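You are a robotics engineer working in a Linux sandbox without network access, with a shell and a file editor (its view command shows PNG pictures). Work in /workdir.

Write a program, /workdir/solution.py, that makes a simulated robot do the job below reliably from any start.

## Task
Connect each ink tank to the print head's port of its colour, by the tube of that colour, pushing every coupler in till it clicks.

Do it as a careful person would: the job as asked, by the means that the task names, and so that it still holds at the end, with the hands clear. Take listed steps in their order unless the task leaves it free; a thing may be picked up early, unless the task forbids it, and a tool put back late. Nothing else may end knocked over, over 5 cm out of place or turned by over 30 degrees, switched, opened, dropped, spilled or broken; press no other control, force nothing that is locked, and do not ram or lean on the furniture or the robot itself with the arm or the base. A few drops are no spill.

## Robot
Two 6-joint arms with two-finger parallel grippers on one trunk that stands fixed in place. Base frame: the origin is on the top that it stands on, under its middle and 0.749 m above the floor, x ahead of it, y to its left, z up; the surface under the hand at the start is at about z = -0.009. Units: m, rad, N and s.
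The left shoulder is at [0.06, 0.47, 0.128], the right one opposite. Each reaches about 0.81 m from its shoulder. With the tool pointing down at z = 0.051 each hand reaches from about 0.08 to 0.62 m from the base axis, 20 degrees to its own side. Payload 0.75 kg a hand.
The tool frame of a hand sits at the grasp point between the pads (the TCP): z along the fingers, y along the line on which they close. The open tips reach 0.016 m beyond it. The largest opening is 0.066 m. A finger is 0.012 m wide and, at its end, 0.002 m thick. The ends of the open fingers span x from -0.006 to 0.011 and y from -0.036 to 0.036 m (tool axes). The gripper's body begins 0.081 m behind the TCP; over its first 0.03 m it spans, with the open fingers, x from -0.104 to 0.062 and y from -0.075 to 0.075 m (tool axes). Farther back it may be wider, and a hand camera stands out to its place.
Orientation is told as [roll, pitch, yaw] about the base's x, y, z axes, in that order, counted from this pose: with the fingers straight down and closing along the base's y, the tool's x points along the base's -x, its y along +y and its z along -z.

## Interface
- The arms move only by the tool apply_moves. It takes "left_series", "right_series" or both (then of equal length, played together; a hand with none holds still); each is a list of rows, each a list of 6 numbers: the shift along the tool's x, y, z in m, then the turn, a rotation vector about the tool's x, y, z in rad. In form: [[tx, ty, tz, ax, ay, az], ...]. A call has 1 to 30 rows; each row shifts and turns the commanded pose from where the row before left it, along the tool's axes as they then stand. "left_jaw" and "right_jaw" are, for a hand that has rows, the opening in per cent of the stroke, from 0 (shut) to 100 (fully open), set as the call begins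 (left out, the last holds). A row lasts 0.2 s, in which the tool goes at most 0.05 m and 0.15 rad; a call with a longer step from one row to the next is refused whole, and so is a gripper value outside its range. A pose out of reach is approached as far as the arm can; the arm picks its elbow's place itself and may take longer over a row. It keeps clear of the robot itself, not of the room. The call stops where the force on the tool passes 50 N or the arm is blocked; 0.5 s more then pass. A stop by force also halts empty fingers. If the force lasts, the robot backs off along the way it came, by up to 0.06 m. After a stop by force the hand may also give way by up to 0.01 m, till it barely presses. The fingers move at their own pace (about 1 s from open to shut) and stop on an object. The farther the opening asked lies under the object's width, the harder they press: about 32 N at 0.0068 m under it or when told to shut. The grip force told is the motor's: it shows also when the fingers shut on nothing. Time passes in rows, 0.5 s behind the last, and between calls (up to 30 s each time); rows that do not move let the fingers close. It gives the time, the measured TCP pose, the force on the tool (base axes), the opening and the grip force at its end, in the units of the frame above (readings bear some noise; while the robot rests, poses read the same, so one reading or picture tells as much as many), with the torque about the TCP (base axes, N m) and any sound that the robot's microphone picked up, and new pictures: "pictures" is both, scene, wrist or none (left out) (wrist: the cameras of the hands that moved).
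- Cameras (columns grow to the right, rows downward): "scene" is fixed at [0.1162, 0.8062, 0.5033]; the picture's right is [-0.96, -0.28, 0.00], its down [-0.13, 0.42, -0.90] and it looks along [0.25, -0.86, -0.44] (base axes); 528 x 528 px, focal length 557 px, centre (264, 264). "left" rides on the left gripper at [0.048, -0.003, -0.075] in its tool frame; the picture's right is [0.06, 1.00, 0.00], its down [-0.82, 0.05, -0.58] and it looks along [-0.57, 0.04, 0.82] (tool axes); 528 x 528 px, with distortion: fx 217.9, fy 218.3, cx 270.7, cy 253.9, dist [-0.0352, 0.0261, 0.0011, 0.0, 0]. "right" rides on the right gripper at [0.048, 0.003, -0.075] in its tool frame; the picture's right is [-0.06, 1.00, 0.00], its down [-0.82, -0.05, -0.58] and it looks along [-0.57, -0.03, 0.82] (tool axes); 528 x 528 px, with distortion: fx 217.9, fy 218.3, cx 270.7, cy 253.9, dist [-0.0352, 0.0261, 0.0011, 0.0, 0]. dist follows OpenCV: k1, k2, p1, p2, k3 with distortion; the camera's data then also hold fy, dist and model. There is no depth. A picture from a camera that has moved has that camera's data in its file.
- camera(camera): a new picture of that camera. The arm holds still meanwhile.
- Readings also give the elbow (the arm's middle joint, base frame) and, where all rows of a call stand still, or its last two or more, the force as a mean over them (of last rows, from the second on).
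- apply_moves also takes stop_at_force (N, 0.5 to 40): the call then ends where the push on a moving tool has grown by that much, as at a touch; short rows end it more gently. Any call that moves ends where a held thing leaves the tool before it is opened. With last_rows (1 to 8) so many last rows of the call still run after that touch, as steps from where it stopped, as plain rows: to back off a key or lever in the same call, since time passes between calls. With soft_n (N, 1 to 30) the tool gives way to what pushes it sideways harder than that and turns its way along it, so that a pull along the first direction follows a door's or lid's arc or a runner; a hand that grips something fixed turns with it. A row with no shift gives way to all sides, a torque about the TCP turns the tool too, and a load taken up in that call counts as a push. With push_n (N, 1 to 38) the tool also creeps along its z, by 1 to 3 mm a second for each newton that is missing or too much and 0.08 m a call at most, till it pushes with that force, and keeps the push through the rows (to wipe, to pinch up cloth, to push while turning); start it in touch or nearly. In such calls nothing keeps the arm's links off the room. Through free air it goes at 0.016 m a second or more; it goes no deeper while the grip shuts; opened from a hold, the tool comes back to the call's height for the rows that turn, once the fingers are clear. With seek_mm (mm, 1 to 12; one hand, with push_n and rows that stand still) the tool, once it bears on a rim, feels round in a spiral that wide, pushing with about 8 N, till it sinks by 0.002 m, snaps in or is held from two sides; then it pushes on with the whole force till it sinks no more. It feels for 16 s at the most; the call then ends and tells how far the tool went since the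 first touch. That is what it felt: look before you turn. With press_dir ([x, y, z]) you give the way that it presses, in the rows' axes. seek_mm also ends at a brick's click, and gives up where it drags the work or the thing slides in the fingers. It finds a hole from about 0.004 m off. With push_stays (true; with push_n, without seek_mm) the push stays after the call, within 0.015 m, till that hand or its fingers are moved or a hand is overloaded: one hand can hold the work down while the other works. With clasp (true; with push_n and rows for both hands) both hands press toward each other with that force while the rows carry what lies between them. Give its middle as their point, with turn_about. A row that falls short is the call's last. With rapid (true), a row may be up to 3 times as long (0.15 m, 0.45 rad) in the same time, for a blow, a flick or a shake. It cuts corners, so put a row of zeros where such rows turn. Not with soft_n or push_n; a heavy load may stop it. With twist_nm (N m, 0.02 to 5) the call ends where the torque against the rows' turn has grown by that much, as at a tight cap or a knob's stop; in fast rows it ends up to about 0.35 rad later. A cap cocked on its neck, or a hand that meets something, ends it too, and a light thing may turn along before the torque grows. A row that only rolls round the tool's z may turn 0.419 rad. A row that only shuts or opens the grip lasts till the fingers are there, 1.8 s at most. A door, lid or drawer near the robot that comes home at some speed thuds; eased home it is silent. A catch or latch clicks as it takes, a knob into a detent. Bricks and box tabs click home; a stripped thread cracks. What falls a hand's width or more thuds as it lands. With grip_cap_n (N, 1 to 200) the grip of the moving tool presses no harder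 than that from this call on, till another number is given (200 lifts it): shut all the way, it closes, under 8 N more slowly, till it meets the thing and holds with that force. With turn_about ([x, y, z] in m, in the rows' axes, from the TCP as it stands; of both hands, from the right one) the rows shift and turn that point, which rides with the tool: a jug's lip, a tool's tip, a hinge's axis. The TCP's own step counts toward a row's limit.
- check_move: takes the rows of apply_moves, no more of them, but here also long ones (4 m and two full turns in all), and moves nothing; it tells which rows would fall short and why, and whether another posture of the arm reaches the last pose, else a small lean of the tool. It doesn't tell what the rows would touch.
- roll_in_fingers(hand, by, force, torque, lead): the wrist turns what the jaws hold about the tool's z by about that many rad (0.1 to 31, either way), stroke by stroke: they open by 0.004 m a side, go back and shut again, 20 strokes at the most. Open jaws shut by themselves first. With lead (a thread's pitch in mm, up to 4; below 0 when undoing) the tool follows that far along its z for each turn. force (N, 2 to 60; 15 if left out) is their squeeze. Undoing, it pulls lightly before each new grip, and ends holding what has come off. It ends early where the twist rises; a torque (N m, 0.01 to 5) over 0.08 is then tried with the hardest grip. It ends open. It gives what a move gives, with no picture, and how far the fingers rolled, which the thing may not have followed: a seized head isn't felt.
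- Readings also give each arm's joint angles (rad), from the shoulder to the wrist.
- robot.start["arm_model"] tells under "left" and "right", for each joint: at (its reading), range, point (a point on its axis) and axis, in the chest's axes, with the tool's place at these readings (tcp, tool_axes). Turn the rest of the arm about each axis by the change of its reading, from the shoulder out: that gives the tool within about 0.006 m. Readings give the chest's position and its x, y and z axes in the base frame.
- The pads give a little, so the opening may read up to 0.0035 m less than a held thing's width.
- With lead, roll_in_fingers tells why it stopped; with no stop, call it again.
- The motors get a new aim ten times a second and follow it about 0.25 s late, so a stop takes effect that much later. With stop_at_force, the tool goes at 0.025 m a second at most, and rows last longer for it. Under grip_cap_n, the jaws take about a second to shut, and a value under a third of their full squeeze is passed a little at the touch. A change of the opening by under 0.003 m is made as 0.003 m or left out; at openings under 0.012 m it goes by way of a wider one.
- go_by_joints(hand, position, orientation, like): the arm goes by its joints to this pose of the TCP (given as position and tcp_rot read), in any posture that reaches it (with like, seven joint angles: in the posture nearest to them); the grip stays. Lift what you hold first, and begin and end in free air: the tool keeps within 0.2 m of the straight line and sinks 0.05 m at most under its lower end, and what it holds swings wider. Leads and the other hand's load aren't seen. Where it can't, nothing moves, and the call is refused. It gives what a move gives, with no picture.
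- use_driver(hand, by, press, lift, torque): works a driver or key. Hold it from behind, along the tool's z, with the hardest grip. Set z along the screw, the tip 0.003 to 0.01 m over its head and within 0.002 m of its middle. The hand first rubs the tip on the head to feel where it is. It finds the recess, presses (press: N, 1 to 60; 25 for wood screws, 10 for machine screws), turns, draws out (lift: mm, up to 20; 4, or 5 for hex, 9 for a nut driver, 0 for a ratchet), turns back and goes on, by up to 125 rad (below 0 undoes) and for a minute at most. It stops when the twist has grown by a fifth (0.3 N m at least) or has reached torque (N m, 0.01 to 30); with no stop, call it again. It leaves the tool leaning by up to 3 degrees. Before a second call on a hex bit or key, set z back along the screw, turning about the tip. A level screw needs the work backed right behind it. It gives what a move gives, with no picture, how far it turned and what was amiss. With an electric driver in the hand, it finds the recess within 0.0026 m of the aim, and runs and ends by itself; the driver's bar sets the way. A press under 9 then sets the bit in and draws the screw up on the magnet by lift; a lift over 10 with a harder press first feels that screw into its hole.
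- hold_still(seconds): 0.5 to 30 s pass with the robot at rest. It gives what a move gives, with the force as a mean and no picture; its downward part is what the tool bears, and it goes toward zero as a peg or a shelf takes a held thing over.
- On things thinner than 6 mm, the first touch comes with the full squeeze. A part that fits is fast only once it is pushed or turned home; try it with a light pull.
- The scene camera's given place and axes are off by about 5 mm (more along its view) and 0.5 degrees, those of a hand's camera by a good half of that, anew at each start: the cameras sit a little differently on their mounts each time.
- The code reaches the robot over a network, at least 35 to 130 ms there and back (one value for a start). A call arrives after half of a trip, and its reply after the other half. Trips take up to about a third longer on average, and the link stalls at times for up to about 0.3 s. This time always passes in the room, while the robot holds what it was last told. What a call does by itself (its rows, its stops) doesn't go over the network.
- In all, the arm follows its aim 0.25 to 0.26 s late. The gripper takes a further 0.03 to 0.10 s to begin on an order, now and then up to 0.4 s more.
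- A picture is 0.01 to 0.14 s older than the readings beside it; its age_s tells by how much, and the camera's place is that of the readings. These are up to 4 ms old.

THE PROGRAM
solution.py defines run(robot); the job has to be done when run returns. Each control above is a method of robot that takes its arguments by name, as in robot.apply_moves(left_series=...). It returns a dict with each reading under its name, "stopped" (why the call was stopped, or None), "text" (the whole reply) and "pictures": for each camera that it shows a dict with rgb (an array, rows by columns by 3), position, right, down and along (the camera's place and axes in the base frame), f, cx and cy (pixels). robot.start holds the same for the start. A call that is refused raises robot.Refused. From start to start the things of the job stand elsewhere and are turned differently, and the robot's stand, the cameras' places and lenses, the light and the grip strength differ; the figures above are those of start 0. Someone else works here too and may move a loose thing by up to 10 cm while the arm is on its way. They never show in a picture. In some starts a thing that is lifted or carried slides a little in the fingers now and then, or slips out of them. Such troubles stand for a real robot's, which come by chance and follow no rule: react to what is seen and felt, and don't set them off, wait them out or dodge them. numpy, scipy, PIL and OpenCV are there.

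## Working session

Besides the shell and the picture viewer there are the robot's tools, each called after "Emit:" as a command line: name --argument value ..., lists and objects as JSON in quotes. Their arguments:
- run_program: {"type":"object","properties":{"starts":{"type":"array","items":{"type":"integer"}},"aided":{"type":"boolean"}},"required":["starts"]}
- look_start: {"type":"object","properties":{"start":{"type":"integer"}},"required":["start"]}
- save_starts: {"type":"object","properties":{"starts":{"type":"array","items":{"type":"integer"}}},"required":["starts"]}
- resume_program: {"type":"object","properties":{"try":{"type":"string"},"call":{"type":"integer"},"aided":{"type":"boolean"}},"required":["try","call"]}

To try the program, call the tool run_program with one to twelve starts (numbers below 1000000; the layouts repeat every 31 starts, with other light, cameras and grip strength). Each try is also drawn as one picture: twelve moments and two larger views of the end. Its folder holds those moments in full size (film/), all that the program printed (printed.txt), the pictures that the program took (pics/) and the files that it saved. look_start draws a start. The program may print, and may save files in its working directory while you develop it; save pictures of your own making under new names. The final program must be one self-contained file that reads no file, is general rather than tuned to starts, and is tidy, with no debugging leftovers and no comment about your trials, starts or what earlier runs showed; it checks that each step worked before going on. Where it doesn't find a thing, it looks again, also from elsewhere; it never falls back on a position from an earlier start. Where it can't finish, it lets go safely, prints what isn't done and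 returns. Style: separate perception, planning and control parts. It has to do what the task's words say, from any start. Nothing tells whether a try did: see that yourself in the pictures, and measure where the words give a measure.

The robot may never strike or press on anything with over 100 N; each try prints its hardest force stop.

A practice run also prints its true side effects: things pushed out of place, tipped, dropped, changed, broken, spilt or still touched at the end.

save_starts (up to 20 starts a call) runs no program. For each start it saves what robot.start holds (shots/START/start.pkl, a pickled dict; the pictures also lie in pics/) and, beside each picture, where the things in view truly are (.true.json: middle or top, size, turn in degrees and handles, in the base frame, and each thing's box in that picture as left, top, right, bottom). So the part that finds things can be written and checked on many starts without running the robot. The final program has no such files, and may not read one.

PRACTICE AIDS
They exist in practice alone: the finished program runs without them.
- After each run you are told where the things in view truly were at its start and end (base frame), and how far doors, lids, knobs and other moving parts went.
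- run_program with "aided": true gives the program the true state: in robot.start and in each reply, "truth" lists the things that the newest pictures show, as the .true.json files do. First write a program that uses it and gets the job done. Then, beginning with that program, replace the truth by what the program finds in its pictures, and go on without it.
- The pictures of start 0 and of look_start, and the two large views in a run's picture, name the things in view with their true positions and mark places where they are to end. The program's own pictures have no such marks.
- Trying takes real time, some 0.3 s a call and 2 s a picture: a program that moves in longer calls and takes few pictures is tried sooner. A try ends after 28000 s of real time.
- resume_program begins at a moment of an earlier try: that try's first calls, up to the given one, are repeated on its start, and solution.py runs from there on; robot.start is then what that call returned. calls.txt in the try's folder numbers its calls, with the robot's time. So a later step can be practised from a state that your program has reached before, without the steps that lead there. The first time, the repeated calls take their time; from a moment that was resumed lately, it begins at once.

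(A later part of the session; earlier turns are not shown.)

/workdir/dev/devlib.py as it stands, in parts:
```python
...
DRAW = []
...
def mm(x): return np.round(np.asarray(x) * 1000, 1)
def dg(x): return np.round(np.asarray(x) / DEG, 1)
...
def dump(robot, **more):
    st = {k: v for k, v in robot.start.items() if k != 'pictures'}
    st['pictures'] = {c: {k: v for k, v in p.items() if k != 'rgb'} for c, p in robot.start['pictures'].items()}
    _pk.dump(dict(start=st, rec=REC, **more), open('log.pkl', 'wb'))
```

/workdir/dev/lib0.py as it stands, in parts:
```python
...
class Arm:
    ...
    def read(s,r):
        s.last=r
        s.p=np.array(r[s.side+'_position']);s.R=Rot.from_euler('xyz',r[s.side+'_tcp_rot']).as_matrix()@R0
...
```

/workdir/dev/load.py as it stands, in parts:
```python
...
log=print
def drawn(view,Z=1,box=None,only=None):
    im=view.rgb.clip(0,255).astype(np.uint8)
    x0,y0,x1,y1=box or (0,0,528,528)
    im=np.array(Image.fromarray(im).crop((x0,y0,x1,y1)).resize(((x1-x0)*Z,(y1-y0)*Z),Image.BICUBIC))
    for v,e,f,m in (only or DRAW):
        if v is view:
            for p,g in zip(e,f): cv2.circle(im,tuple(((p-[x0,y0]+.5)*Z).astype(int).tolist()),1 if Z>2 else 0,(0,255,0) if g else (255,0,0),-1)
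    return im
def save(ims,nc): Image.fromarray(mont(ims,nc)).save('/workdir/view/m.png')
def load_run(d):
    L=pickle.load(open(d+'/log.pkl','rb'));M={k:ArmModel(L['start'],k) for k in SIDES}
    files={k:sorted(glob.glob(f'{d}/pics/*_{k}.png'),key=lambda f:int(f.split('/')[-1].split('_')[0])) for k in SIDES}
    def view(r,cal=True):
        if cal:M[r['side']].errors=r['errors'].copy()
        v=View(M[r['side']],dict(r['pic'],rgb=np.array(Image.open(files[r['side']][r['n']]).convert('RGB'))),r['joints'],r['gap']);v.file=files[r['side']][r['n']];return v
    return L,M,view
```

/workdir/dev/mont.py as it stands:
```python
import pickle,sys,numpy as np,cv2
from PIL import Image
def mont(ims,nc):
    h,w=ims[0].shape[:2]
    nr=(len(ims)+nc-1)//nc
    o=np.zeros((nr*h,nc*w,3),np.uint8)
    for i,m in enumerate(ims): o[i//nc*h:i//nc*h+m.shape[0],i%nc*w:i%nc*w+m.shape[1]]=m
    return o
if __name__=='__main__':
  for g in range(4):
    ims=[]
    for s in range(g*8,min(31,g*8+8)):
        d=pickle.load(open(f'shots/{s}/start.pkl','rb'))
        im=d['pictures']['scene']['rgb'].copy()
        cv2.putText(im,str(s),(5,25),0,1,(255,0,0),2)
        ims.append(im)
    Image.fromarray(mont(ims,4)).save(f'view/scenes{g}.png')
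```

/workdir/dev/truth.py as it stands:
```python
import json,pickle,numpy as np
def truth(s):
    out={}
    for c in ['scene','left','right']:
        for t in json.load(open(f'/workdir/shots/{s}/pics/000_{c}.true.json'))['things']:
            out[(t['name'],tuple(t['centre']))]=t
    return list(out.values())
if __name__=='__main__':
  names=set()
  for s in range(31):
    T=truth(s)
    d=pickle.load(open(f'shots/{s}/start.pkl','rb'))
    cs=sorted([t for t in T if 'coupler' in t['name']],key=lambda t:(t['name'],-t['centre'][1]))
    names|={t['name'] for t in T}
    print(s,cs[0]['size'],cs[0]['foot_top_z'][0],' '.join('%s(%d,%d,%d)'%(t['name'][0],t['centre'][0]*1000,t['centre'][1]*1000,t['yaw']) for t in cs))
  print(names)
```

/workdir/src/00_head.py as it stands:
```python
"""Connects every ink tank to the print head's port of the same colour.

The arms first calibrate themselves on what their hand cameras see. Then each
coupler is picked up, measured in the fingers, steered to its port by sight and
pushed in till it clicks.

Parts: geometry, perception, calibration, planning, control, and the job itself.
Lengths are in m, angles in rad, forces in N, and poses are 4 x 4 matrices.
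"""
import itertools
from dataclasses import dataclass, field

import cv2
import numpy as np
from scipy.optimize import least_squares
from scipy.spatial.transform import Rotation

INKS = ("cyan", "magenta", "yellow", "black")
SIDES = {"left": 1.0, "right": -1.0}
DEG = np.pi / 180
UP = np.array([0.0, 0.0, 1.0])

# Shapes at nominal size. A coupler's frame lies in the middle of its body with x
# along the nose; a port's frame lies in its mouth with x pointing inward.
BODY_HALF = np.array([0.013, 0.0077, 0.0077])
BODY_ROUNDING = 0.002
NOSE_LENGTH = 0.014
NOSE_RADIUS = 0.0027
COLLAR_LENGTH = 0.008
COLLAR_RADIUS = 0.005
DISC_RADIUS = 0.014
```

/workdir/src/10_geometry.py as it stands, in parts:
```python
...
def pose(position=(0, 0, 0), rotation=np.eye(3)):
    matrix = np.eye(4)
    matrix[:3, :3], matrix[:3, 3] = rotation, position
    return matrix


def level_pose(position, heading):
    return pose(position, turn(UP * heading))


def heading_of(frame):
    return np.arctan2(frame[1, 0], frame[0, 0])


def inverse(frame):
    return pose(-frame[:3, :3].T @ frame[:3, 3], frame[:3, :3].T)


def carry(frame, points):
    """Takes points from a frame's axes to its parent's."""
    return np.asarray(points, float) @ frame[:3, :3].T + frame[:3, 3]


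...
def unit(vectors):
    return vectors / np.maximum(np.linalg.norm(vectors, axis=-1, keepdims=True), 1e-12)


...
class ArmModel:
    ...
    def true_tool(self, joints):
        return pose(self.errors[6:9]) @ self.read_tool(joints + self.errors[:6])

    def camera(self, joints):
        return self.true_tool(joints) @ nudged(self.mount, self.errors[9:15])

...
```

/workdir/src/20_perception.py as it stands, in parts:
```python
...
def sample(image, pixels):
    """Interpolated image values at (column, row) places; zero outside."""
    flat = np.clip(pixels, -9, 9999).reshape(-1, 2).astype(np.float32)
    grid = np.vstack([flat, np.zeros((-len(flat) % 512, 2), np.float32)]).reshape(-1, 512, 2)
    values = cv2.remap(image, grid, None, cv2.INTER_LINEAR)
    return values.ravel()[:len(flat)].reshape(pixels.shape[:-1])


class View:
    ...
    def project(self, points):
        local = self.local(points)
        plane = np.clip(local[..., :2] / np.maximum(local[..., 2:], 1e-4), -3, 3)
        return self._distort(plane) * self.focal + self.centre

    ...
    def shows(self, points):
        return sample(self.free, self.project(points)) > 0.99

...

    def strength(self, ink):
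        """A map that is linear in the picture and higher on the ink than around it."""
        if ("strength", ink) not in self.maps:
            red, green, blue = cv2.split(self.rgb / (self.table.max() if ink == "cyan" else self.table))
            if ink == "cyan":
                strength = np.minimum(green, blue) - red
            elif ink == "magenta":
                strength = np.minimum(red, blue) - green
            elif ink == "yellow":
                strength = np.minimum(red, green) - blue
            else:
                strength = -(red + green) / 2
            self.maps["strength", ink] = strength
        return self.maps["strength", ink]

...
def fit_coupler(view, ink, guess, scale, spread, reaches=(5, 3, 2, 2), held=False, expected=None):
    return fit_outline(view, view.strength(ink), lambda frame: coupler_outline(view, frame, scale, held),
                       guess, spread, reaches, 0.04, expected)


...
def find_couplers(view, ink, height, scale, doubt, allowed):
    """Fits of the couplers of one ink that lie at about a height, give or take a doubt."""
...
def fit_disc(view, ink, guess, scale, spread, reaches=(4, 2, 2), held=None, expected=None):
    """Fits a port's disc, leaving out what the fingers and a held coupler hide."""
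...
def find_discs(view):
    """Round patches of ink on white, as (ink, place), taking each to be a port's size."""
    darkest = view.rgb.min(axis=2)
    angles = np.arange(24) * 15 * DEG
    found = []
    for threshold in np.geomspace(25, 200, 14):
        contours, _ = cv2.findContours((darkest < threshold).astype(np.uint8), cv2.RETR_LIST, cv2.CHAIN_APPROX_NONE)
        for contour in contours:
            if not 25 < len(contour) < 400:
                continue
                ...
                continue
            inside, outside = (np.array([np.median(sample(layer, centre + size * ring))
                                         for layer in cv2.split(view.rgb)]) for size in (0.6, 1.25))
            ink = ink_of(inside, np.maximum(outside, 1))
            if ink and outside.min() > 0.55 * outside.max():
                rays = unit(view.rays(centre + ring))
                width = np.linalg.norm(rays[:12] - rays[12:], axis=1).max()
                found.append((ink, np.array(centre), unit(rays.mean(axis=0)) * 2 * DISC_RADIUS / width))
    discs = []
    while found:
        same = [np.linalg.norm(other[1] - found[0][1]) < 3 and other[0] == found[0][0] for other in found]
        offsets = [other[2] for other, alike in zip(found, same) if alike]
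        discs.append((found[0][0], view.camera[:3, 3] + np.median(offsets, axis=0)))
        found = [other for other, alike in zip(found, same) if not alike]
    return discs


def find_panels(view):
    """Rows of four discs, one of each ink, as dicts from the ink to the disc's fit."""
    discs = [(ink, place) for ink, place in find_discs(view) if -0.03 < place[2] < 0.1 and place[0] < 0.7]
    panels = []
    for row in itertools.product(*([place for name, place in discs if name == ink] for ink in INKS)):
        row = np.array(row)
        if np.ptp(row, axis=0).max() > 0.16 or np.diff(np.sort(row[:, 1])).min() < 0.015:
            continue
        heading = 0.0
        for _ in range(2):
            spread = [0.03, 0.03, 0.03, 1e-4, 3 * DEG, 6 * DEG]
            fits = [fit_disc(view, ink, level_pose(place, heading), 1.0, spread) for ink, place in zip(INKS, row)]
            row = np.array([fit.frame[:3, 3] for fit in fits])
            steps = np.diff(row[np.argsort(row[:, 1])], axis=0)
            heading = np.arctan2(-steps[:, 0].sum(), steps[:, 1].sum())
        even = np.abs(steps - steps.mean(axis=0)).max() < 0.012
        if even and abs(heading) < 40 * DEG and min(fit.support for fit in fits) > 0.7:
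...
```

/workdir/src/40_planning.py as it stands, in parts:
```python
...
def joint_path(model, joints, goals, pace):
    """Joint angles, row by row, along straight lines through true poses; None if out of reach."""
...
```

View /workdir/view/m.png

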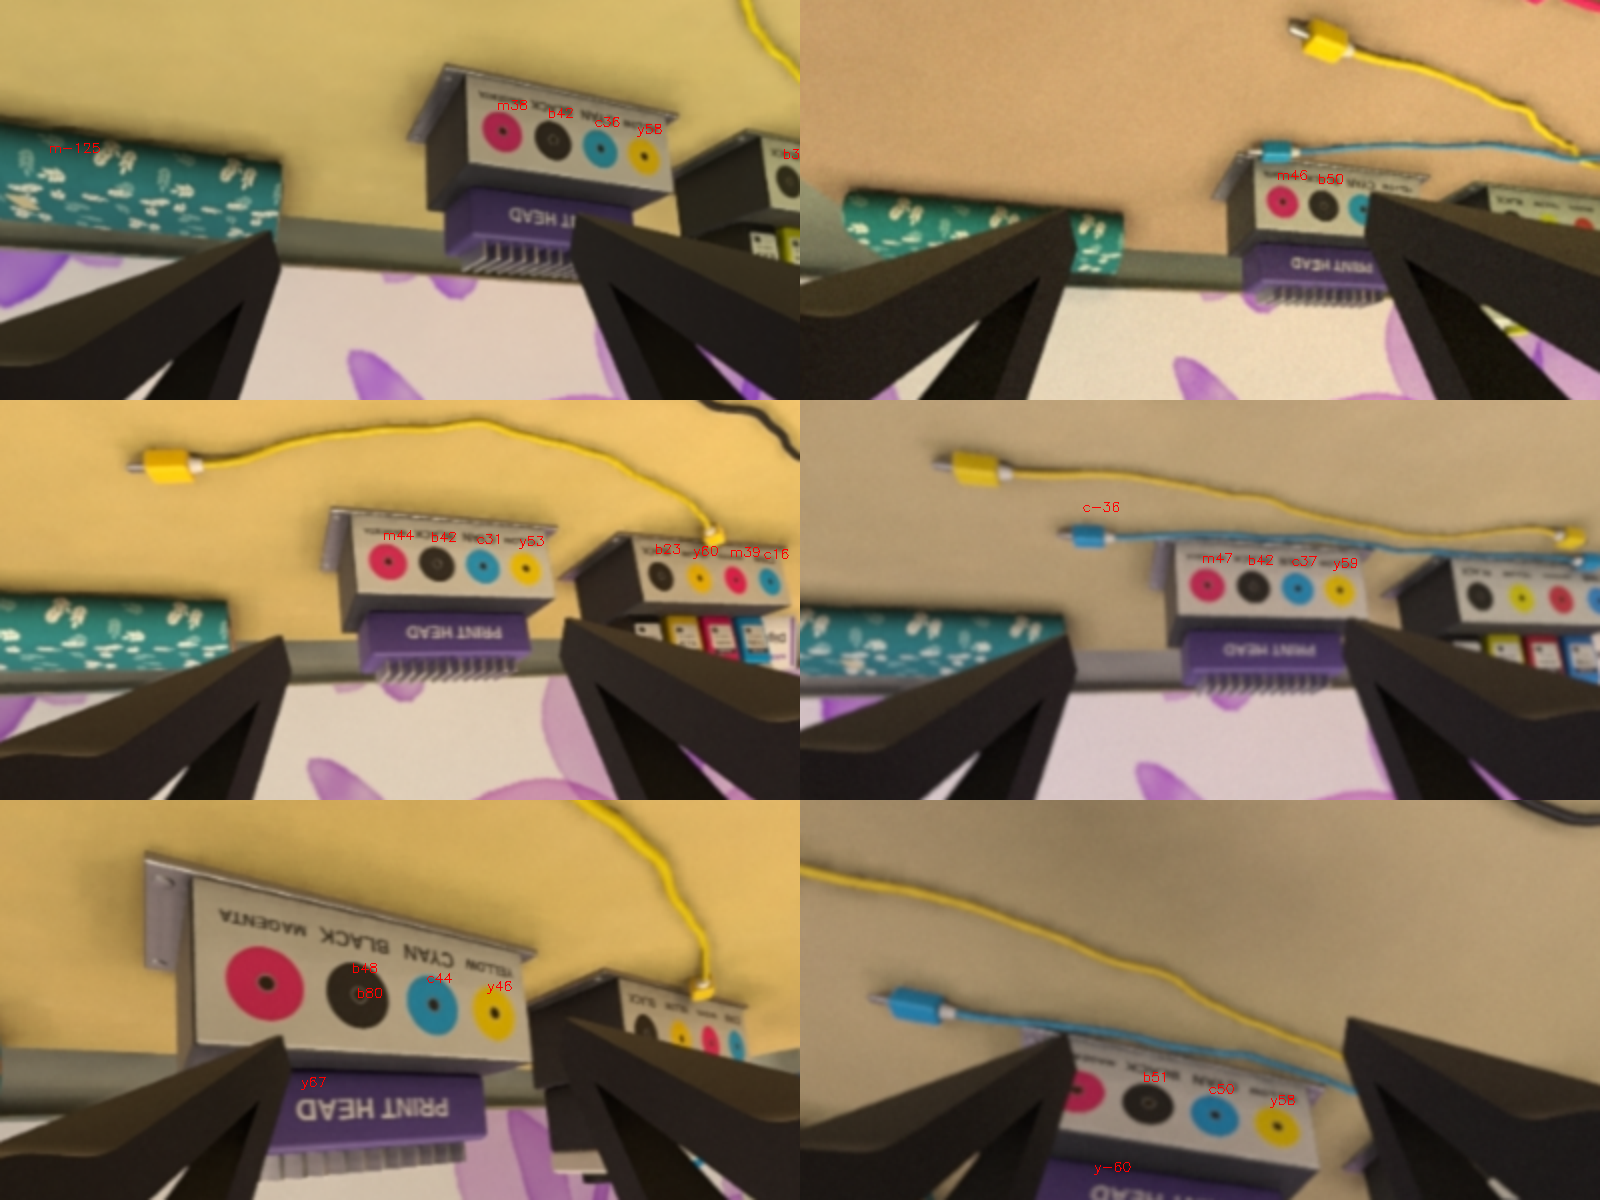

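```bash
cd /workdir && cat > dev/t2.py <<'EOF'
exec(open('/workdir/dev/load.py').read())
np.set_printoptions(precision=0)
for s,n in ((22,3),(24,5),(0,3)):
    L,M,view=load_run(f'runs/007_start{s}')
    r=[r for r in L['rec'] if r['kind']=='view' and r['side']=='right' and r['n']==n][0]
    v=view(r);d=find_discs(v);raw=np.array(Image.open(v.file).convert('RGB')).astype(np.float32)
    done=set()
    for ink,pl in sorted(d,key=lambda x:abs(x[1][2]-.047)):
        if ink in done or ink=='cyan':continue
        done.add(ink)
        f=fit_disc(v,ink,level_pose(pl,0),1,[.03,.03,.03,1e-4,.2,.3])
        a=np.arange(72)*5*DEG;sp=np.stack([0*a,np.cos(a),np.sin(a)],-1)*DISC_RADIUS
        px=v.project(carry(f.frame,sp));nr=unit(np.roll(px,1,0)-np.roll(px,-1,0))@[[0,1],[-1,0]];nr*=np.sign(((px-px.mean(0))*nr).sum(1))[:,None]
        P=px[:,None]+np.arange(-5,6)[None,:,None]*nr[:,None]
        print(s,ink,*[sample(np.ascontiguousarray(raw[...,c]),P).mean(0).round().astype(int) for c in range(3)])
EOF
python dev/t2.py
```

```text
22 yellow [206 206 206 204 200 195 188 182 179 178 178] [163 163 162 161 161 161 161 160 159 159 158] [  2   1   2  10  30  63  95 116 124 126 126]
22 black [ 48  48  48  47  59 109 160 173 173 173 172] [ 38  38  38  37  48  94 143 154 154 153 153] [ 26  26  26  24  31  72 116 124 122 121 121]
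24 black [ 38  37  37  39  55  94 132 149 153 151 149] [ 32  32  31  32  47  84 119 136 138 137 135] [ 27  27  27  27  40  74 108 123 126 124 122]
24 yellow [176 178 178 177 175 171 166 161 158 156 153] [144 145 145 144 144 144 144 143 142 141 139] [ 10   7   8  15  35  64  93 114 123 126 125]
0 magenta [191 191 190 184 176 192 211 205 199 198 197] [ 55  55  55  56  68 119 172 185 185 185 184] [118 119 118 114 113 143 176 177 174 173 173]
0 yellow [225 235 237 234 229 223 215 209 206 200 182] [179 187 188 187 187 190 193 193 192 189 174] [ 54  52  49  53  74 113 152 173 180 178 165]
0 black [ 55  55  55  53  61 123 193 202 200 199 198] [ 48  48  48  45  53 113 181 189 187 187 186] [ 44  44  44  40  47 105 171 178 176 176 175]
```

```bash
cd /workdir && cat > dev/t2.py <<'EOF'
exec(open('/workdir/dev/load.py').read())
ims=[]
for s,n in ((5,1),(22,1),(24,1),(22,3),(0,3),(0,5)):
    L,M,view=load_run(f'runs/007_start{s}')
    r=[r for r in L['rec'] if r['kind']=='view' and r['side']=='right' and r['n']==n][0]
    v=view(r);d=find_discs(v);DRAW.clear();c=[]
    for ink,pl in d:
        if not 0.02<pl[2]<.07 or pl[1]>.05:continue
        f=fit_disc(v,ink,level_pose(pl,0),1,[.03,.03,.03,1e-4,.05,.2]);c.append(v.project(pl))
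        print(s,ink,mm(pl),mm(f.frame[:3,3]),dg(heading_of(f.frame)),round(f.support,2),round(f.error,2))
    x,y=np.mean(c,0).astype(int)
    ims.append(drawn(v,5,(x-70,y-35,x+70,y+35)))
save(ims,2)
EOF
python dev/t2.py
```

```text
5 black [341.6 -68.2  42.7] [321.5 -83.7  56.5] 0.8 1.0 0.07
5 cyan [351.9 -16.8  36.2] [322.4 -44.7  56.5] 1.9 1.0 0.05
5 magenta [ 346.9 -106.2   38.2] [ 323.9 -120.    54. ] 1.7 1.0 0.15
5 yellow [320.5  -8.7  58.6] [326.8  -1.4  54.2] 1.0 1.0 0.08
22 black [ 404.6 -133.1   42.4] [ 379.6 -143.2   56. ] 1.7 1.0 0.06
22 cyan [420.  -83.1  31.3] [ 378.7 -105.5   54.4] 1.3 1.0 0.1
22 magenta [ 404.8 -174.1   44.4] [ 380.3 -180.7   57.8] 1.8 1.0 0.07
22 yellow [376.1 -69.3  53.9] [386.8 -61.8  47.7] 0.7 1.0 0.08
24 black [ 440.6 -100.2   42.4] [ 405.2 -116.3   60.1] 5.0 1.0 0.07
24 cyan [446.2 -51.4  37.6] [402.8 -77.   59.7] 5.7 1.0 0.11
24 magenta [ 434.6 -146.2   47.3] [ 408.7 -154.6   60. ] 5.8 1.0 0.08
24 yellow [398.8 -38.7  60. ] [410.2 -30.3  54.2] 5.8 1.0 0.1
22 black [ 402.7 -125.1   48.3] [ 394.3 -128.6   51.3] 0.7 1.0 0.09
22 yellow [400.8 -47.3  46.1] [396.5 -50.9  47.7] 0.4 1.0 0.16
22 cyan [407.4 -82.   45. ] [394.1 -91.1  50.1] 1.0 1.0 0.08
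22 yellow [725.5 -38.4  67.7] [875.6  11.7  53.6] 84.4 0.62 0.42
0 black [ 426.9 -102.5   45.1] [ 412.3 -110.1   49.4] -6.0 1.0 0.07
0 cyan [434.8 -60.1  44. ] [416.7 -72.6  49.3] -5.9 1.0 0.11
0 magenta [ 420.6 -142.8   45.8] [ 406.9 -147.7   49.8] -5.9 1.0 0.1
0 yellow [433.4 -24.8  45.5] [425.  -31.7  47.9] -5.7 1.0 0.08
0 black [418.7 -94.2  49.6] [ 401.8 -100.8   61. ] -5.2 1.0 0.07
0 cyan [428.8 -50.4  44.8] [405.3 -63.5  60.6] -4.8 1.0 0.05
0 magenta [ 412.4 -134.8   51.9] [ 397.4 -138.    62.2] -5.6 1.0 0.08
0 yellow [420.4 -18.2  52.3] [411.1 -24.7  58.5] -5.4 1.0 0.12
```

View /workdir/view/m.png

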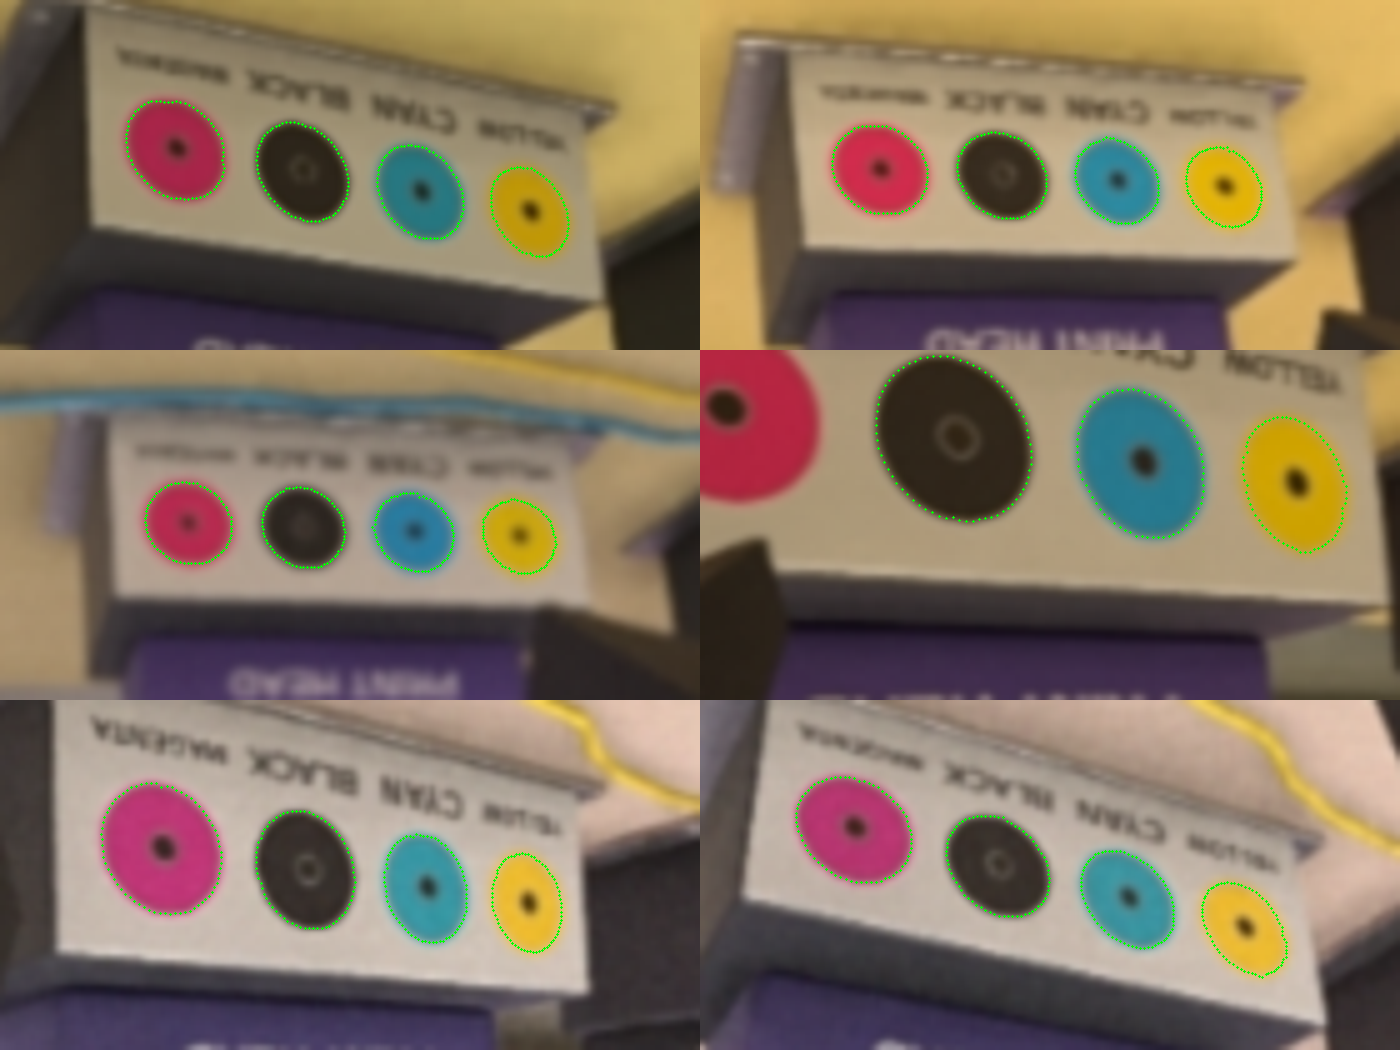

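```bash
cd /workdir && python - <<'EOF'
p='src/20_perception.py';s=open(p).read()
s=s[:s.index("    discs = []\n    while found:")]
s=s.replace('''"""Round patches of ink on white, as (ink, place), taking each to be a port's size."""''','''"""Round patches of ink on white, as (ink, place), taking each to be of a port's size."""''')
s+='''    discs = []
    while found:
        ink, centre, _ = found[0]
        same = [np.linalg.norm(other[1] - centre) < 3 and other[0] == ink for other in found]
        offsets = [other[2] for other, alike in zip(found, same) if alike]
        found = [other for other, alike in zip(found, same) if not alike]
        guess = pose(view.camera[:3, 3] + np.median(offsets, axis=0))
        if -0.06 < guess[2, 3] < 0.12 and guess[0, 3] < 0.8:
            fit = fit_disc(view, ink, guess, 1.0, [0.05, 0.05, 0.05, 1e-4, 5 * DEG, 12 * DEG])
            if fit.support > 0.8 and fit.seen > 50:
                discs.append((ink, fit.frame[:3, 3]))
    return discs


def find_rows(discs):
    """Level, evenly spaced rows of four discs, one of each ink, as dicts from ink to place."""
    rows = []
    for places in itertools.product(*([place for name, place in discs if name == ink] for ink in INKS)):
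        steps = np.diff(sorted(places, key=lambda place: place[1]), axis=0)
        ahead, aside, rise = steps.mean(axis=0)
        even = np.abs(steps - steps.mean(axis=0)).max() < 0.015
        if even and 0.028 < aside < 0.07 and abs(ahead) < 0.8 * aside and abs(rise) < 0.25 * aside:
            rows.append(dict(zip(INKS, places)))
    return rows
'''
open(p,'w').write(s)
EOF
sed -i 's/^DISC_RADIUS = .*/DISC_RADIUS = 0.0155/' src/00_head.py
cat > src/30_calibration.py <<'EOF'


# --------------------------------------------------------------- calibration

ERROR_SPREAD = np.r_[np.array([1.5, 1.5, 1.5, 3, 2, 2]) * DEG, [0.006] * 3, 0.0025, 0.0025, 0.004, [0.4 * DEG] * 3]


@dataclass
class Station:
    """A row of ports. `shape` holds its middle, heading, spacing and the discs' scale."""
    order: list
    shape: np.ndarray

    @property
    def frame(self):
        return level_pose(self.shape[:3], self.shape[3])

    def offsets(self):
        return np.outer((np.arange(4) - 1.5) * self.shape[4], [0, 1, 0])

    def port(self, ink):
        return self.frame @ pose(self.offsets()[self.order.index(ink)])


class Survey:
    """Solves for the arms' errors, the stations and the table from what the cameras saw.

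    Landmarks are the ports' discs and the couplers at rest. A sighting is a
    landmark's place in the camera's axes, as it would be at nominal size.
    """

    def __init__(self, models):
        self.models = models
        self.general = np.array([0.0, 1.0])
        self.stations, self.marks, self.sightings = [], [], []

    @property
    def table(self):
        return self.general[0]

    @property
    def scale(self):
        return self.general[1]

    @property
    def rest_height(self):
        return self.table + self.scale * BODY_HALF[2]

    def add_discs(self, view, discs):
        for row in find_rows(discs):
            order = sorted(INKS, key=lambda ink: row[ink][1])
            middle = np.mean(list(row.values()), axis=0)
            if all(np.linalg.norm(middle - station.shape[:3]) > 0.13 for station in self.stations):
                step = (row[order[3]] - row[order[0]]) / 3
                shape = np.r_[middle, np.arctan2(-step[0], step[1]), np.linalg.norm(step), 1.0]
                self.stations.append(Station(order, shape))
        for (ink, place), (index, station) in itertools.product(discs, enumerate(self.stations)):
            if np.linalg.norm(place - station.port(ink)[:3, 3]) < 0.06:
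                self.sightings.append((view.model, view.joints, view.local(place), 4 * index + station.order.index(ink)))

    def add_coupler(self, view, ink, place, scale, within):
        near = [k for k, mark in enumerate(self.marks) if mark[0] == ink and np.linalg.norm(mark[1] - place) < within]
        if not near:
            near = [len(self.marks)]
            self.marks.append((ink, place.copy()))
        self.sightings.append((view.model, view.joints, view.local(place) / scale, -1 - near[-1]))

    def _misses(self):
        """For each sighting, its miss in bearing and in range, in standard deviations."""
        places = np.vstack([carry(station.frame, station.offsets()) for station in self.stations]
                           + [mark[1] for mark in self.marks[::-1]])
        scales = np.r_[np.repeat([station.shape[5] for station in self.stations], 4), [self.scale] * len(self.marks)]
        owners, joints, seen, landmarks = self._columns
        cameras = np.zeros((len(seen), 4, 4))
        for model in self.models:
            cameras[owners == model] = model.camera(joints[owners == model])
        local = np.einsum("nij,ni->nj", cameras[:, :3, :3], places[landmarks] - cameras[:, :3, 3])
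        distance = np.linalg.norm(seen, axis=1)
        bearing = (unit(local) - unit(seen)) / (0.0012 + np.where(landmarks < 0, 0.0002, 0) / distance)[:, None]
        size = np.where(landmarks < 0, BODY_HALF[1], DISC_RADIUS)
        ranging = np.log(np.linalg.norm(local, axis=1) / (distance * scales[landmarks])) / (0.001 * distance / size)
        return np.column_stack([bearing, ranging])

    def _residuals(self):
        def softened(misses):
            return (misses / (1 + np.sum(misses ** 2, axis=1, keepdims=True) / 4) ** 0.28).ravel()

        resting = np.array([mark[1][2] - self.rest_height for mark in self.marks]).reshape(-1, 1) / 0.0005
        return np.concatenate([softened(self._misses()), softened(resting), (self.general - [0, 1]) / [0.01, 0.03],
                               [(station.shape[5] - 1) / 0.05 for station in self.stations],
                               *(model.errors / ERROR_SPREAD for model in self.models)])

    def solve(self):
        if not self.sightings:
            return
        self._columns = [np.array(column) for column in zip(*self.sightings)]
        blocks = ([self.general] + [model.errors for model in self.models]
                  + [station.shape for station in self.stations] + [mark[1] for mark in self.marks])
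        ends = np.cumsum([len(block) for block in blocks])

        def residuals(values):
            for block, part in zip(blocks, np.split(values, ends)):
                block[:] = part
            return self._residuals()

        residuals(least_squares(residuals, np.concatenate(blocks), x_scale=0.01, ftol=1e-4, max_nfev=25).x)
EOF
cat > dev/t3.py <<'EOF'
exec(open('/workdir/dev/load.py').read())
from truth import truth
for s in (0,5,9,14,18,22,24,26):
    L,M,view=load_run(f'runs/007_start{s}')
    S=Survey(list(M.values()));t0=time.time()
    V=[view(r,False) for r in L['rec'] if r['kind']=='view']
    for it in range(2):
        S.sightings=[]
        D=[find_discs(v) for v in V]
        for v,d in zip(V,D): S.add_discs(v,d)
        S.solve()
        for v in V:v.place()
    def allowed(p):
        ok=np.ones(len(p),bool)
        for st in S.stations:
            l=carry(inverse(st.frame),p);ok&=~((l[:,0]>0)&(np.abs(l[:,1])<.2))
        return ok
    n0=len(S.sightings)
    for doubt in (.01,.003):
        del S.sightings[n0:];S.marks=[]
        for v in V:
            v.place()
            for ink in INKS:
                for f in find_couplers(v,ink,S.rest_height,S.scale,doubt,allowed):
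                    if f.support>.85 and f.seen>40 and f.score>1:S.add_coupler(v,ink,f.frame[:3,3],S.scale,.06)
        t1=time.time();S.solve();t1=time.time()-t1
    m=S._misses();T=[t for t in truth(s) if 'coupler' in t['name']]
    print('==',s,len(S.stations),len(S.marks),n0,len(m),'t %.1f %.1f'%(time.time()-t0,t1),'rms disc',np.sqrt(np.median(m[:n0]**2,0)).round(2),'coup',np.sqrt(np.median(m[n0:]**2,0)).round(2),'out',(np.linalg.norm(m,axis=1)>5).sum(),'table',mm(S.table),T[0]['foot_top_z'],'scale %.3f'%S.scale,T[0]['size'])
    for k in M:e=M[k].errors;print('  ',k[0],dg(e[:6]),mm(e[6:9]),mm(e[9:12]),dg(e[12:]))
    for st in S.stations:print('   st',mm(st.shape[:3]-[0,0,S.table]),dg(st.shape[3]),mm(st.shape[4]),st.shape[5].round(3))
EOF
python dev/t3.py
```

```text
== 0 2 8 52 97 t 9.0 0.3 rms disc [0.2 0.2 0.  0.3] coup [0.2 0.2 0.1 0.1] out 0 table -6.0 [-0.009, 0.007] scale 1.002 [0.016, 0.016, 0.049]
   l [-0.3  0.1 -0.4  1.1 -1.8  0. ] [ 0.1 -1.4  1.2] [-1.8  2.5 -2.4] [-0.1  0.1  0.1]
   r [-0.1 -0.3  0.2 -1.2 -1.  -0.3] [-0.1  1.4  1. ] [0.1 2.3 1.8] [-0.2  0.3  0.2]
   st [474.2 243.8  49.7] -4.4 54.3 1.074
   st [450.6 -54.9  49.6] -4.6 44.3 1.072
== 5 2 7 52 74 t 9.0 0.2 rms disc [0.4 0.3 0.1 0.3] coup [0.4 0.2 0.2 0.2] out 0 table -5.0 [-0.008, 0.007] scale 0.945 [0.015, 0.015, 0.046]
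   l [ 1.9 -0.1  0.4 -5.2 -2.3  0.9] [-2.  -0.7  2.7] [-1.5 -1.3  2.8] [ 0.1 -0.  -0. ]
   r [-0.2 -0.3 -0.2 -0.8  1.3 -2. ] [ 2.1  0.7 -0.8] [-2.4 -1.6  0.1] [-0.1 -0.  -0.1]
   st [348.7 251.7  46. ] 1.4 51.1 1.006
   st [355.5 -50.9  46.5] 1.2 42.0 1.015
== 9 2 8 57 107 t 9.5 0.2 rms disc [0.3 0.3 0.1 0.3] coup [0.4 0.3 0.1 0.2] out 0 table -0.8 [-0.002, 0.013] scale 0.991 [0.016, 0.016, 0.048]
   l [ 1.8  0.4 -1.  -5.1 -1.6 -2.5] [-3.7  0.6 -3.3] [ 1.7 -2.7 -6.1] [-0.   0.   0.1]
   r [-2.  -0.2  0.3  4.8  1.4  0.4] [ 3.7 -0.6  3.6] [-0.  -1.5 -6.7] [-0.1  0.2  0.1]
   st [466.6 147.5  48.7] -2.1 53.5 1.057
   st [ 454.8 -152.9   48.5] -2.1 43.7 1.056
== 14 2 7 59 91 t 8.5 0.3 rms disc [0.2 0.2 0.1 0.5] coup [0.2 0.2 0.1 0.4] out 0 table -2.6 [-0.006, 0.009] scale 0.963 [0.015, 0.015, 0.047]
   l [-0.1  0.1 -0.6 -0.3 -0.2 -0.8] [-0.5  0.5  0.8] [ 1.  -0.2 -1.9] [-0.4 -0.1 -0. ]
   r [-0.7 -0.5 -0.3  2.6 -0.9  2.3] [ 0.5 -0.5  0.1] [-3.6 -0.8 -2. ] [-0.5  0.4  0.5]
   st [ 420.8 -108.7   47.1] 6.6 42.0 1.001
   st [386.3 188.6  47. ] 6.6 51.4 1.007
== 18 2 7 50 84 t 8.7 0.2 rms disc [0.3 0.2 0.1 0.3] coup [0.2 0.3 0.1 0.2] out 4 table -7.1 [-0.009, 0.006] scale 0.996 [0.016, 0.016, 0.05]
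   l [-0.2 -0.1  0.4 -0.7  1.3 -2.4] [ 0.6 -0.2  2.5] [-1.4 -3.8  2.5] [-0.2 -0.1  0.1]
   r [ 0.4 -0.2 -0.1 -0.  -0.4 -3. ] [-0.6  0.2  0.1] [-2.5  3.2  2.3] [0.2 0.3 0.1]
   st [445.   13.8  49.3] 6.5 44.6 1.069
   st [410.9 311.5  49.2] 6.5 54.5 1.068
== 22 2 8 55 79 t 8.4 0.2 rms disc [0.3 0.2 0.1 0.3] coup [0.2 0.2 0.1 0.4] out 0 table -9.0 [-0.01, 0.005] scale 0.960 [0.015, 0.015, 0.047]
   l [-0.3  0.6  0.2 -0.   0.1  2.7] [1.  0.7 3.7] [-0.5 -0.4 -2.5] [-0.1  0.1 -0. ]
   r [ 0.8 -0.   0.1 -0.3 -2.7  1.4] [-1.  -0.7 -0.5] [-3.1 -0.3 -6. ] [-0.   0.   0.2]
   st [383.4 212.5  46.6] 2.7 52.2 1.024
   st [397.5 -87.7  46.5] 2.6 42.8 1.028
== 24 2 8 54 84 t 8.3 0.2 rms disc [0.2 0.3 0.1 0.4] coup [0.2 0.3 0.1 0.2] out 0 table -7.9 [-0.008, 0.007] scale 0.957 [0.015, 0.015, 0.047]
   l [ 1.1  0.  -0.7 -1.1 -0.3  2.3] [-2.2 -0.  -2.6] [-0.9 -0.4 -1.7] [-0.2 -0.  -0.1]
   r [-1.2  0.4  0.5  1.2  2.6  3.3] [2.2 0.  5.5] [ 1.5 -2.  -6.3] [-0.3 -0.1  0. ]
   st [ 445.5 -122.7   46.4] -0.5 42.5 1.006
   st [447.8 177.3  46.4] -0.5 51.9 1.017
== 26 2 7 50 91 t 8.2 0.2 rms disc [0.2 0.2 0.1 0.3] coup [0.2 0.2 0.1 0.2] out 0 table -2.8 [-0.004, 0.012] scale 0.976 [0.015, 0.015, 0.048]
   l [ 0.4  0.1 -0.  -2.6  0.7 -2.7] [-0.5 -0.4  0.5] [ 0.4 -0.8  1. ] [-0.3  0.1  0.2]
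   r [-0.   0.2  0.   0.7 -0.2  2.3] [0.5 0.4 0.5] [-1.2 -0.1 -3.6] [-0.2  0.   0.2]
   st [370.3  79.4  47.5] -5.6 52.6 1.032
   st [ 340.5 -219.9   47.8] -5.6 43.1 1.038
```

```bash
cd /workdir && python - <<'EOF'
s=open('dev/t3.py').read()
s=s.replace("for s in (0,5","ims=[];CAL={}\nfor s in (0,5")
s=s[:s.index("    m=S._misses()")]
s+='''    CAL[s]=dict(err={k:M[k].errors.copy() for k in M},st=[(t.order,t.shape) for t in S.stations],gen=S.general,marks=S.marks)
    for k in M:
        v=[v for v in V if v.model.side==k][7];v.place()
        row=[]
        for sg in (-1,1):
            P=v.project(carry(v.tool,[[.010,sg*v.gap/2,.016],[.001,sg*v.gap/2,.0135]]))
            x,y=P.mean(0).astype(int);im=drawn(v,5,(x-18,y-22,x+18,y+22))
            for p in P:cv2.circle(im,tuple(((p-[x-18,y-22]+.5)*5).astype(int).tolist()),2,(255,0,0),-1)
            row.append(im)
        im=np.hstack(row);cv2.putText(im,f'{s}{k[0]}',(5,15),0,.5,(0,0,255),1);ims.append(im)
    DRAW.clear()
save(ims,4);pickle.dump(CAL,open('dev/cal007.pkl','wb'))
'''
open('dev/t4.py','w').write(s)
EOF
python dev/t4.py
```

```text
(no output)
```

View /workdir/view/m.png

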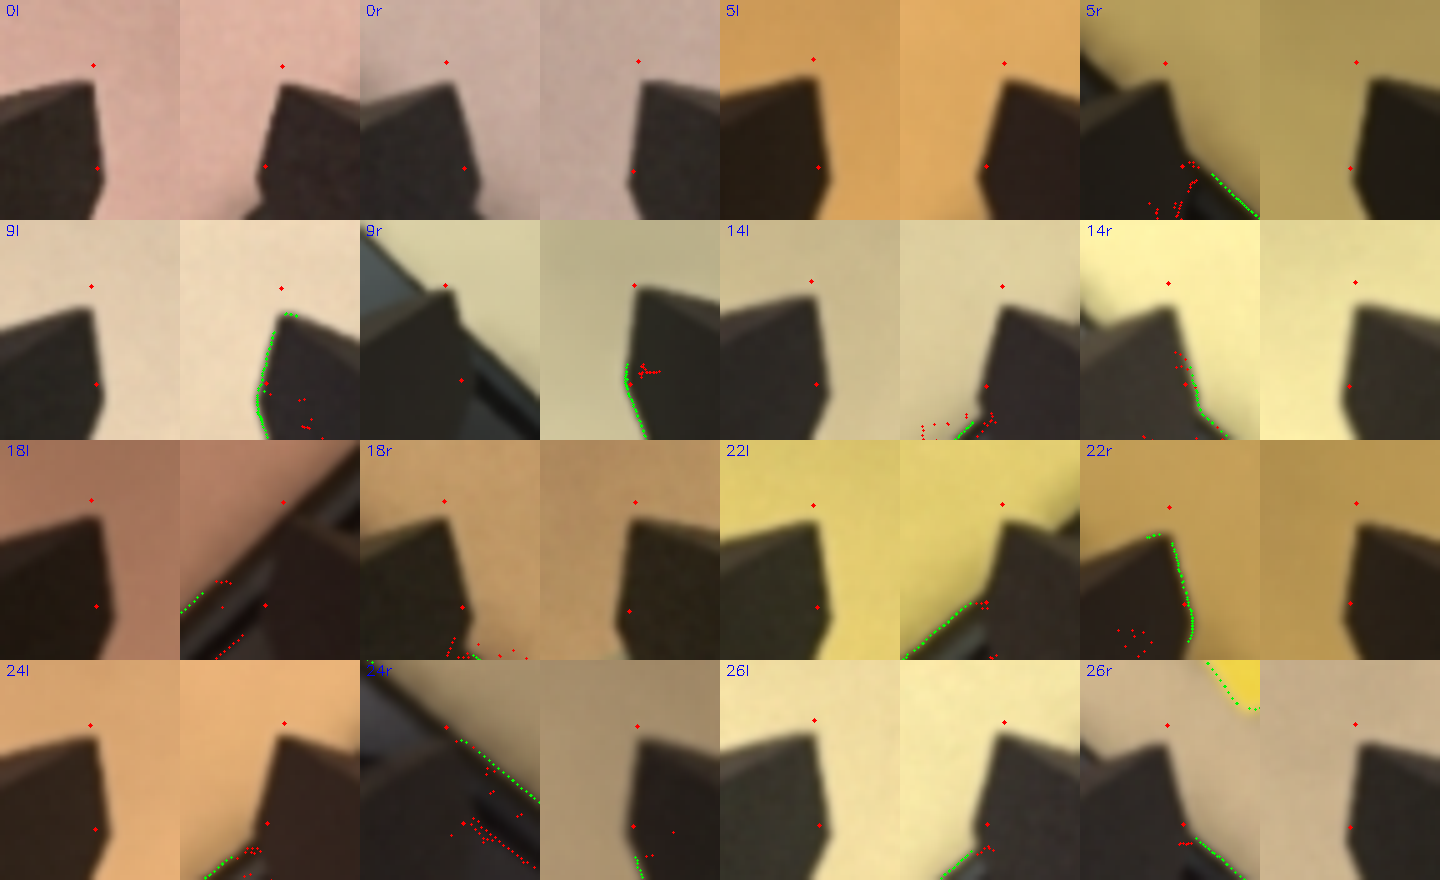

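```bash
cd /workdir && cat > dev/t2.py <<'EOF'
exec(open('/workdir/dev/load.py').read())
for s in (0,9,14,22,26):
    L,M,view=load_run(f'runs/007_start{s}')
    for k in M:
        R=[r for r in L['rec'] if r['kind']=='move' and r['side']==k]
        le=[];di=[]
        for a,b in zip(R,R[1:]):
            if b['extra']:break
            path=joint_path(M[k],a['aim'],[M[k].true_tool(b['aim'])],.03)
            if path is None or len(path)<3:continue
            le.append(b['aim']-b['joints']);di.append(path[-1]-path[-2])
        le=np.array(le)*1000;di=np.array(di)
        if len(le)<6:continue
        o=[]
        for j in range(6):
            p=le[di[:,j]>.01,j];n=le[di[:,j]<-.01,j]
            o.append('%5.1f(%.1f) %5.1f(%.1f)'%(np.median(p),p.std(),np.median(n),n.std()))
        print(s,k[0],' | '.join(o))
        if s==9 and k=='left':print(np.c_[le,np.sign(di)])
EOF
python dev/t2.py 2>/dev/null; cat dev/m3.py
```

```text
0 r  -2.7(6.0)  -3.6(7.9) |  16.1(1.8)  -9.6(4.1) |   1.5(2.6) -12.3(2.0) |  -1.1(6.9)   5.4(19.4) |   7.2(4.4)  -2.5(5.6) |  -6.1(14.0)  -1.1(15.5)
9 l   8.5(3.4)  -1.5(7.1) |  17.2(1.1) -11.4(3.0) |   4.8(1.1) -10.7(2.6) |   1.0(28.8)  -5.7(8.4) |   3.7(1.5)   0.4(3.8) |   1.6(7.5)   3.1(33.3)
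[[ -7.2  19.6  -0.9   2.7  -5.1  -5.1  -1.    1.    1.   -1.   -1.    1. ]
 [ -7.6 -10.7   5.   75.5   0.4 -83.5  -1.   -1.    1.    1.   -1.   -1. ]
 [  1.4  17.6  -9.3   1.9   3.3  -1.   -1.    1.   -1.    1.    1.    1. ]
 [  1.1  -8.6   4.   -2.2   2.3   3.2  -1.   -1.    1.    1.    1.   -1. ]
 [  5.1  16.9 -15.5   3.    6.8  -1.6   1.    1.   -1.    1.    1.   -1. ]
 [ -4.  -16.9   6.8   0.1  -2.8   4.2  -1.   -1.    1.    1.   -1.    1. ]
 [  4.6 -10.9   7.5 -14.1   5.4  14.8  -1.    1.    1.   -1.    1.    1. ]
 [ 14.  -11.4   4.5 -14.6   4.3   3.    1.   -1.    1.   -1.   -1.   -1. ]
 [ 11.9  16.7 -10.7  -8.6   2.7   7.8   1.    1.   -1.    1.    1.   -1. ]
 [ 12.6 -15.3   6.  -19.5   3.7  13.2  -1.   -1.   -1.   -1.    1.   -1. ]]
9 r   1.0(2.2)  -2.1(6.5) |  12.6(1.8) -14.8(3.4) |   5.3(1.9) -11.1(2.6) |   0.9(3.7)  -3.9(6.4) |   3.1(3.4)   0.4(3.4) |   2.7(4.6)  -0.4(8.4)
14 l   0.7(0.0)  -1.0(6.6) |  14.5(5.2) -14.9(4.6) |   7.9(4.6)  -7.6(9.8) |   7.5(18.4)  -3.1(10.7) |   6.6(3.5)   0.2(7.2) |   2.1(1.9)  -6.2(16.9)
14 r  -4.8(8.8)   0.6(7.0) |  17.8(2.9) -14.9(3.2) |   8.7(2.3) -13.8(7.1) |   2.8(2.9)   5.1(8.8) |   4.4(4.4)  -0.3(7.1) |   2.8(13.6)   1.1(8.8)
22 l   6.3(0.0)  -1.0(5.0) |  13.7(4.1) -11.2(7.2) |   5.4(3.5) -10.6(4.0) |   3.1(8.8)  -5.1(6.8) |   6.7(3.5)   0.4(3.0) |   6.3(6.8)  -6.8(10.9)
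22 r   1.2(8.1)  -1.9(9.5) |  16.7(3.8) -16.9(5.8) |   6.6(1.9) -13.5(4.0) |   2.7(3.4)  10.9(12.1) |   3.9(4.0)  -2.1(6.7) |   5.7(8.3)   1.2(13.2)
26 l  -5.0(0.0)  -4.7(8.5) |  -1.5(4.7) -13.3(6.2) |   3.1(2.3)  -6.6(5.0) |  15.7(3.6)   4.6(2.7) |   1.6(2.8)  -6.4(2.5) |   0.8(3.5) -12.7(14.8)
26 r  -2.0(3.6)  -1.0(11.3) |  10.1(2.7) -12.8(7.9) |   5.8(2.1) -13.8(6.6) |   6.9(3.0)  -1.6(7.3) |   2.1(6.3)   5.9(7.9) |   3.1(6.7)  -4.1(10.3)
def run(robot):
    np.set_printoptions(formatter={'float':lambda x:'%6.1f'%x})
    d=np.radians;out=[]
    A=Arm(robot,'left');K=Kin(robot.start,'left')
    B=Arm(robot,'right');B.go([0.3,-0.3,0.25],ori(0,0))
    def st(tag):
        q=K.ik(A.p,A.R,np.array(A.last['left_joint angles'])[K.J]);qc=K.ik(A.cp,A.cR,q)
        log('#%8s'%tag,(qc-q)*1000,(A.p-A.cp)*1000,A.last['left_wrist_force'],A.last['t']);out.append((tag,A.cp,A.cR,A.p,A.R,q));return qc
    band=np.array([5,18,12,6,7,6])*1e-3
    def dither(qc,hold,a0,a1):
        n=28//hold;ps=[]
        for i,a in enumerate(np.linspace(a0,a1,n)):ps+=[K.fk(qc+band*a*(-1)**i*np.array([1,1,-1,1,1,1]))[:2]]*hold
        A.path(ps+[K.fk(qc)[:2]]);st('dith%d'%hold)
    st('start');A.go(A.cp);qc=st('zero');dither(qc,2,2,.3)
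    for p,R in (([0.40,0.22,0.06],ori(0,d(20))),([0.25,0.3,0.06],ori(d(90),d(20))),([0.40,0.22,0.06],ori(0,d(20)))):
        A.go(p,R);qc=st('arrive')
        A.go(A.cp);st('zero')
        A.read(robot.hold_still(seconds=3));st('hold')
        for k in range(2):
          for sg in (1,-1):
            A.path([K.fk(qc+sg*.04*np.array([1,1,-1,1,1,1])*f)[:2] for f in (.5,1,1,1,.8,.6,.4,.2,.1,0)]);st('from%d'%sg)
        dither(qc,2,2,.3);dither(qc,1,3,.3);dither(qc,2,-2,-.3)
    pickle.dump((robot.start,out),open('log.pkl','wb'))
```

```bash
cd /workdir && cat > dev/t5.py <<'EOF'
exec(open('/workdir/dev/load.py').read())
CAL=pickle.load(open('dev/cal007.pkl','rb'));items=[]
for s in CAL:
    L,M,view=load_run(f'runs/007_start{s}');c=CAL[s]
    for k in M:M[k].errors=c['err'][k]
    sc=sum(x[1][4] for x in c['st'])/.1
    for r in L['rec']:
        if r['kind']!='view':continue
        v=view(r,False)
        for ink,p in c['marks']:
            if np.linalg.norm(v.local(p))<.2 and v.shows(p[None])[0]:
                for f in find_couplers(v,ink,p[2],c['gen'][1],.002,lambda q:np.linalg.norm(q-p,axis=1)<.02):
                    if f.support>.9:items.append((v,ink,f.frame,sc,p))
        v.maps={k:m for k,m in v.maps.items() if k[0]=='strength'}
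print(len(items))
for hl,hw,ro,cr in [(13.2,7.8,2,5),(12.8,7.8,2,5),(13.6,7.8,2,5),(13,7.8,2,5),(13,8,2.5,5),(13.3,8,2.5,5),(13,7.6,1.5,5),(12.7,7.4,1,5),(13.2,7.8,2,4.5),(13.2,7.8,2,5.5)]:
    BODY_HALF=np.array([hl,hw,hw])/1000;BODY_ROUNDING=ro/1000;COLLAR_RADIUS=cr/1000;E=[];DRAW.clear()
    for v,ink,fr,sc,p in items:
        f=fit_coupler(v,ink,fr,sc,[.02,.02,.02,.03,.03,.2]);E.append((f.error,f.support,100*np.log(np.linalg.norm(v.local(f.frame[:3,3]))/np.linalg.norm(v.local(p))),INKS.index(ink)))
    E=np.array(E);print(hl,hw,ro,cr,'%.3f %.3f'%(E[:,0].mean(),E[:,1].mean()),'range%% %.2f sd %.2f'%(E[:,2].mean(),E[:,2].std()),[round(E[E[:,3]==i,2].mean(),1) for i in range(4)])
EOF
python dev/t5.py
```

```text
14
13.2 7.8 2 5 0.258 0.992 range% -0.47 sd 1.71 [np.float64(-1.9), np.float64(-1.5), np.float64(0.6), np.float64(0.2)]
12.8 7.8 2 5 0.330 0.981 range% -1.97 sd 2.23 [np.float64(-3.4), np.float64(-2.8), np.float64(-1.1), np.float64(-0.6)]
13.6 7.8 2 5 0.220 0.992 range% 0.95 sd 1.39 [np.float64(-0.3), np.float64(-0.2), np.float64(2.0), np.float64(0.8)]
13 7.8 2 5 0.291 0.989 range% -1.23 sd 1.96 [np.float64(-2.6), np.float64(-2.2), np.float64(-0.3), np.float64(-0.2)]
13 8 2.5 5 0.346 0.980 range% -0.84 sd 2.27 [np.float64(-2.5), np.float64(-1.3), np.float64(-0.1), np.float64(1.2)]
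13.3 8 2.5 5 0.277 0.990 range% 0.20 sd 1.85 [np.float64(-1.4), np.float64(-0.4), np.float64(1.1), np.float64(1.6)]
13 7.6 1.5 5 0.253 0.990 range% -1.41 sd 1.77 [np.float64(-2.6), np.float64(-2.7), np.float64(-0.4), np.float64(-1.1)]
12.7 7.4 1 5 0.280 0.974 range% -2.86 sd 2.00 [np.float64(-3.8), np.float64(-4.6), np.float64(-1.7), np.float64(-4.1)]
13.2 7.8 2 4.5 0.257 0.991 range% -0.49 sd 1.69 [np.float64(-2.0), np.float64(-1.5), np.float64(0.6), np.float64(0.3)]
13.2 7.8 2 5.5 0.253 0.984 range% -0.39 sd 1.69 [np.float64(-1.8), np.float64(-1.3), np.float64(0.6), np.float64(0.2)]
```

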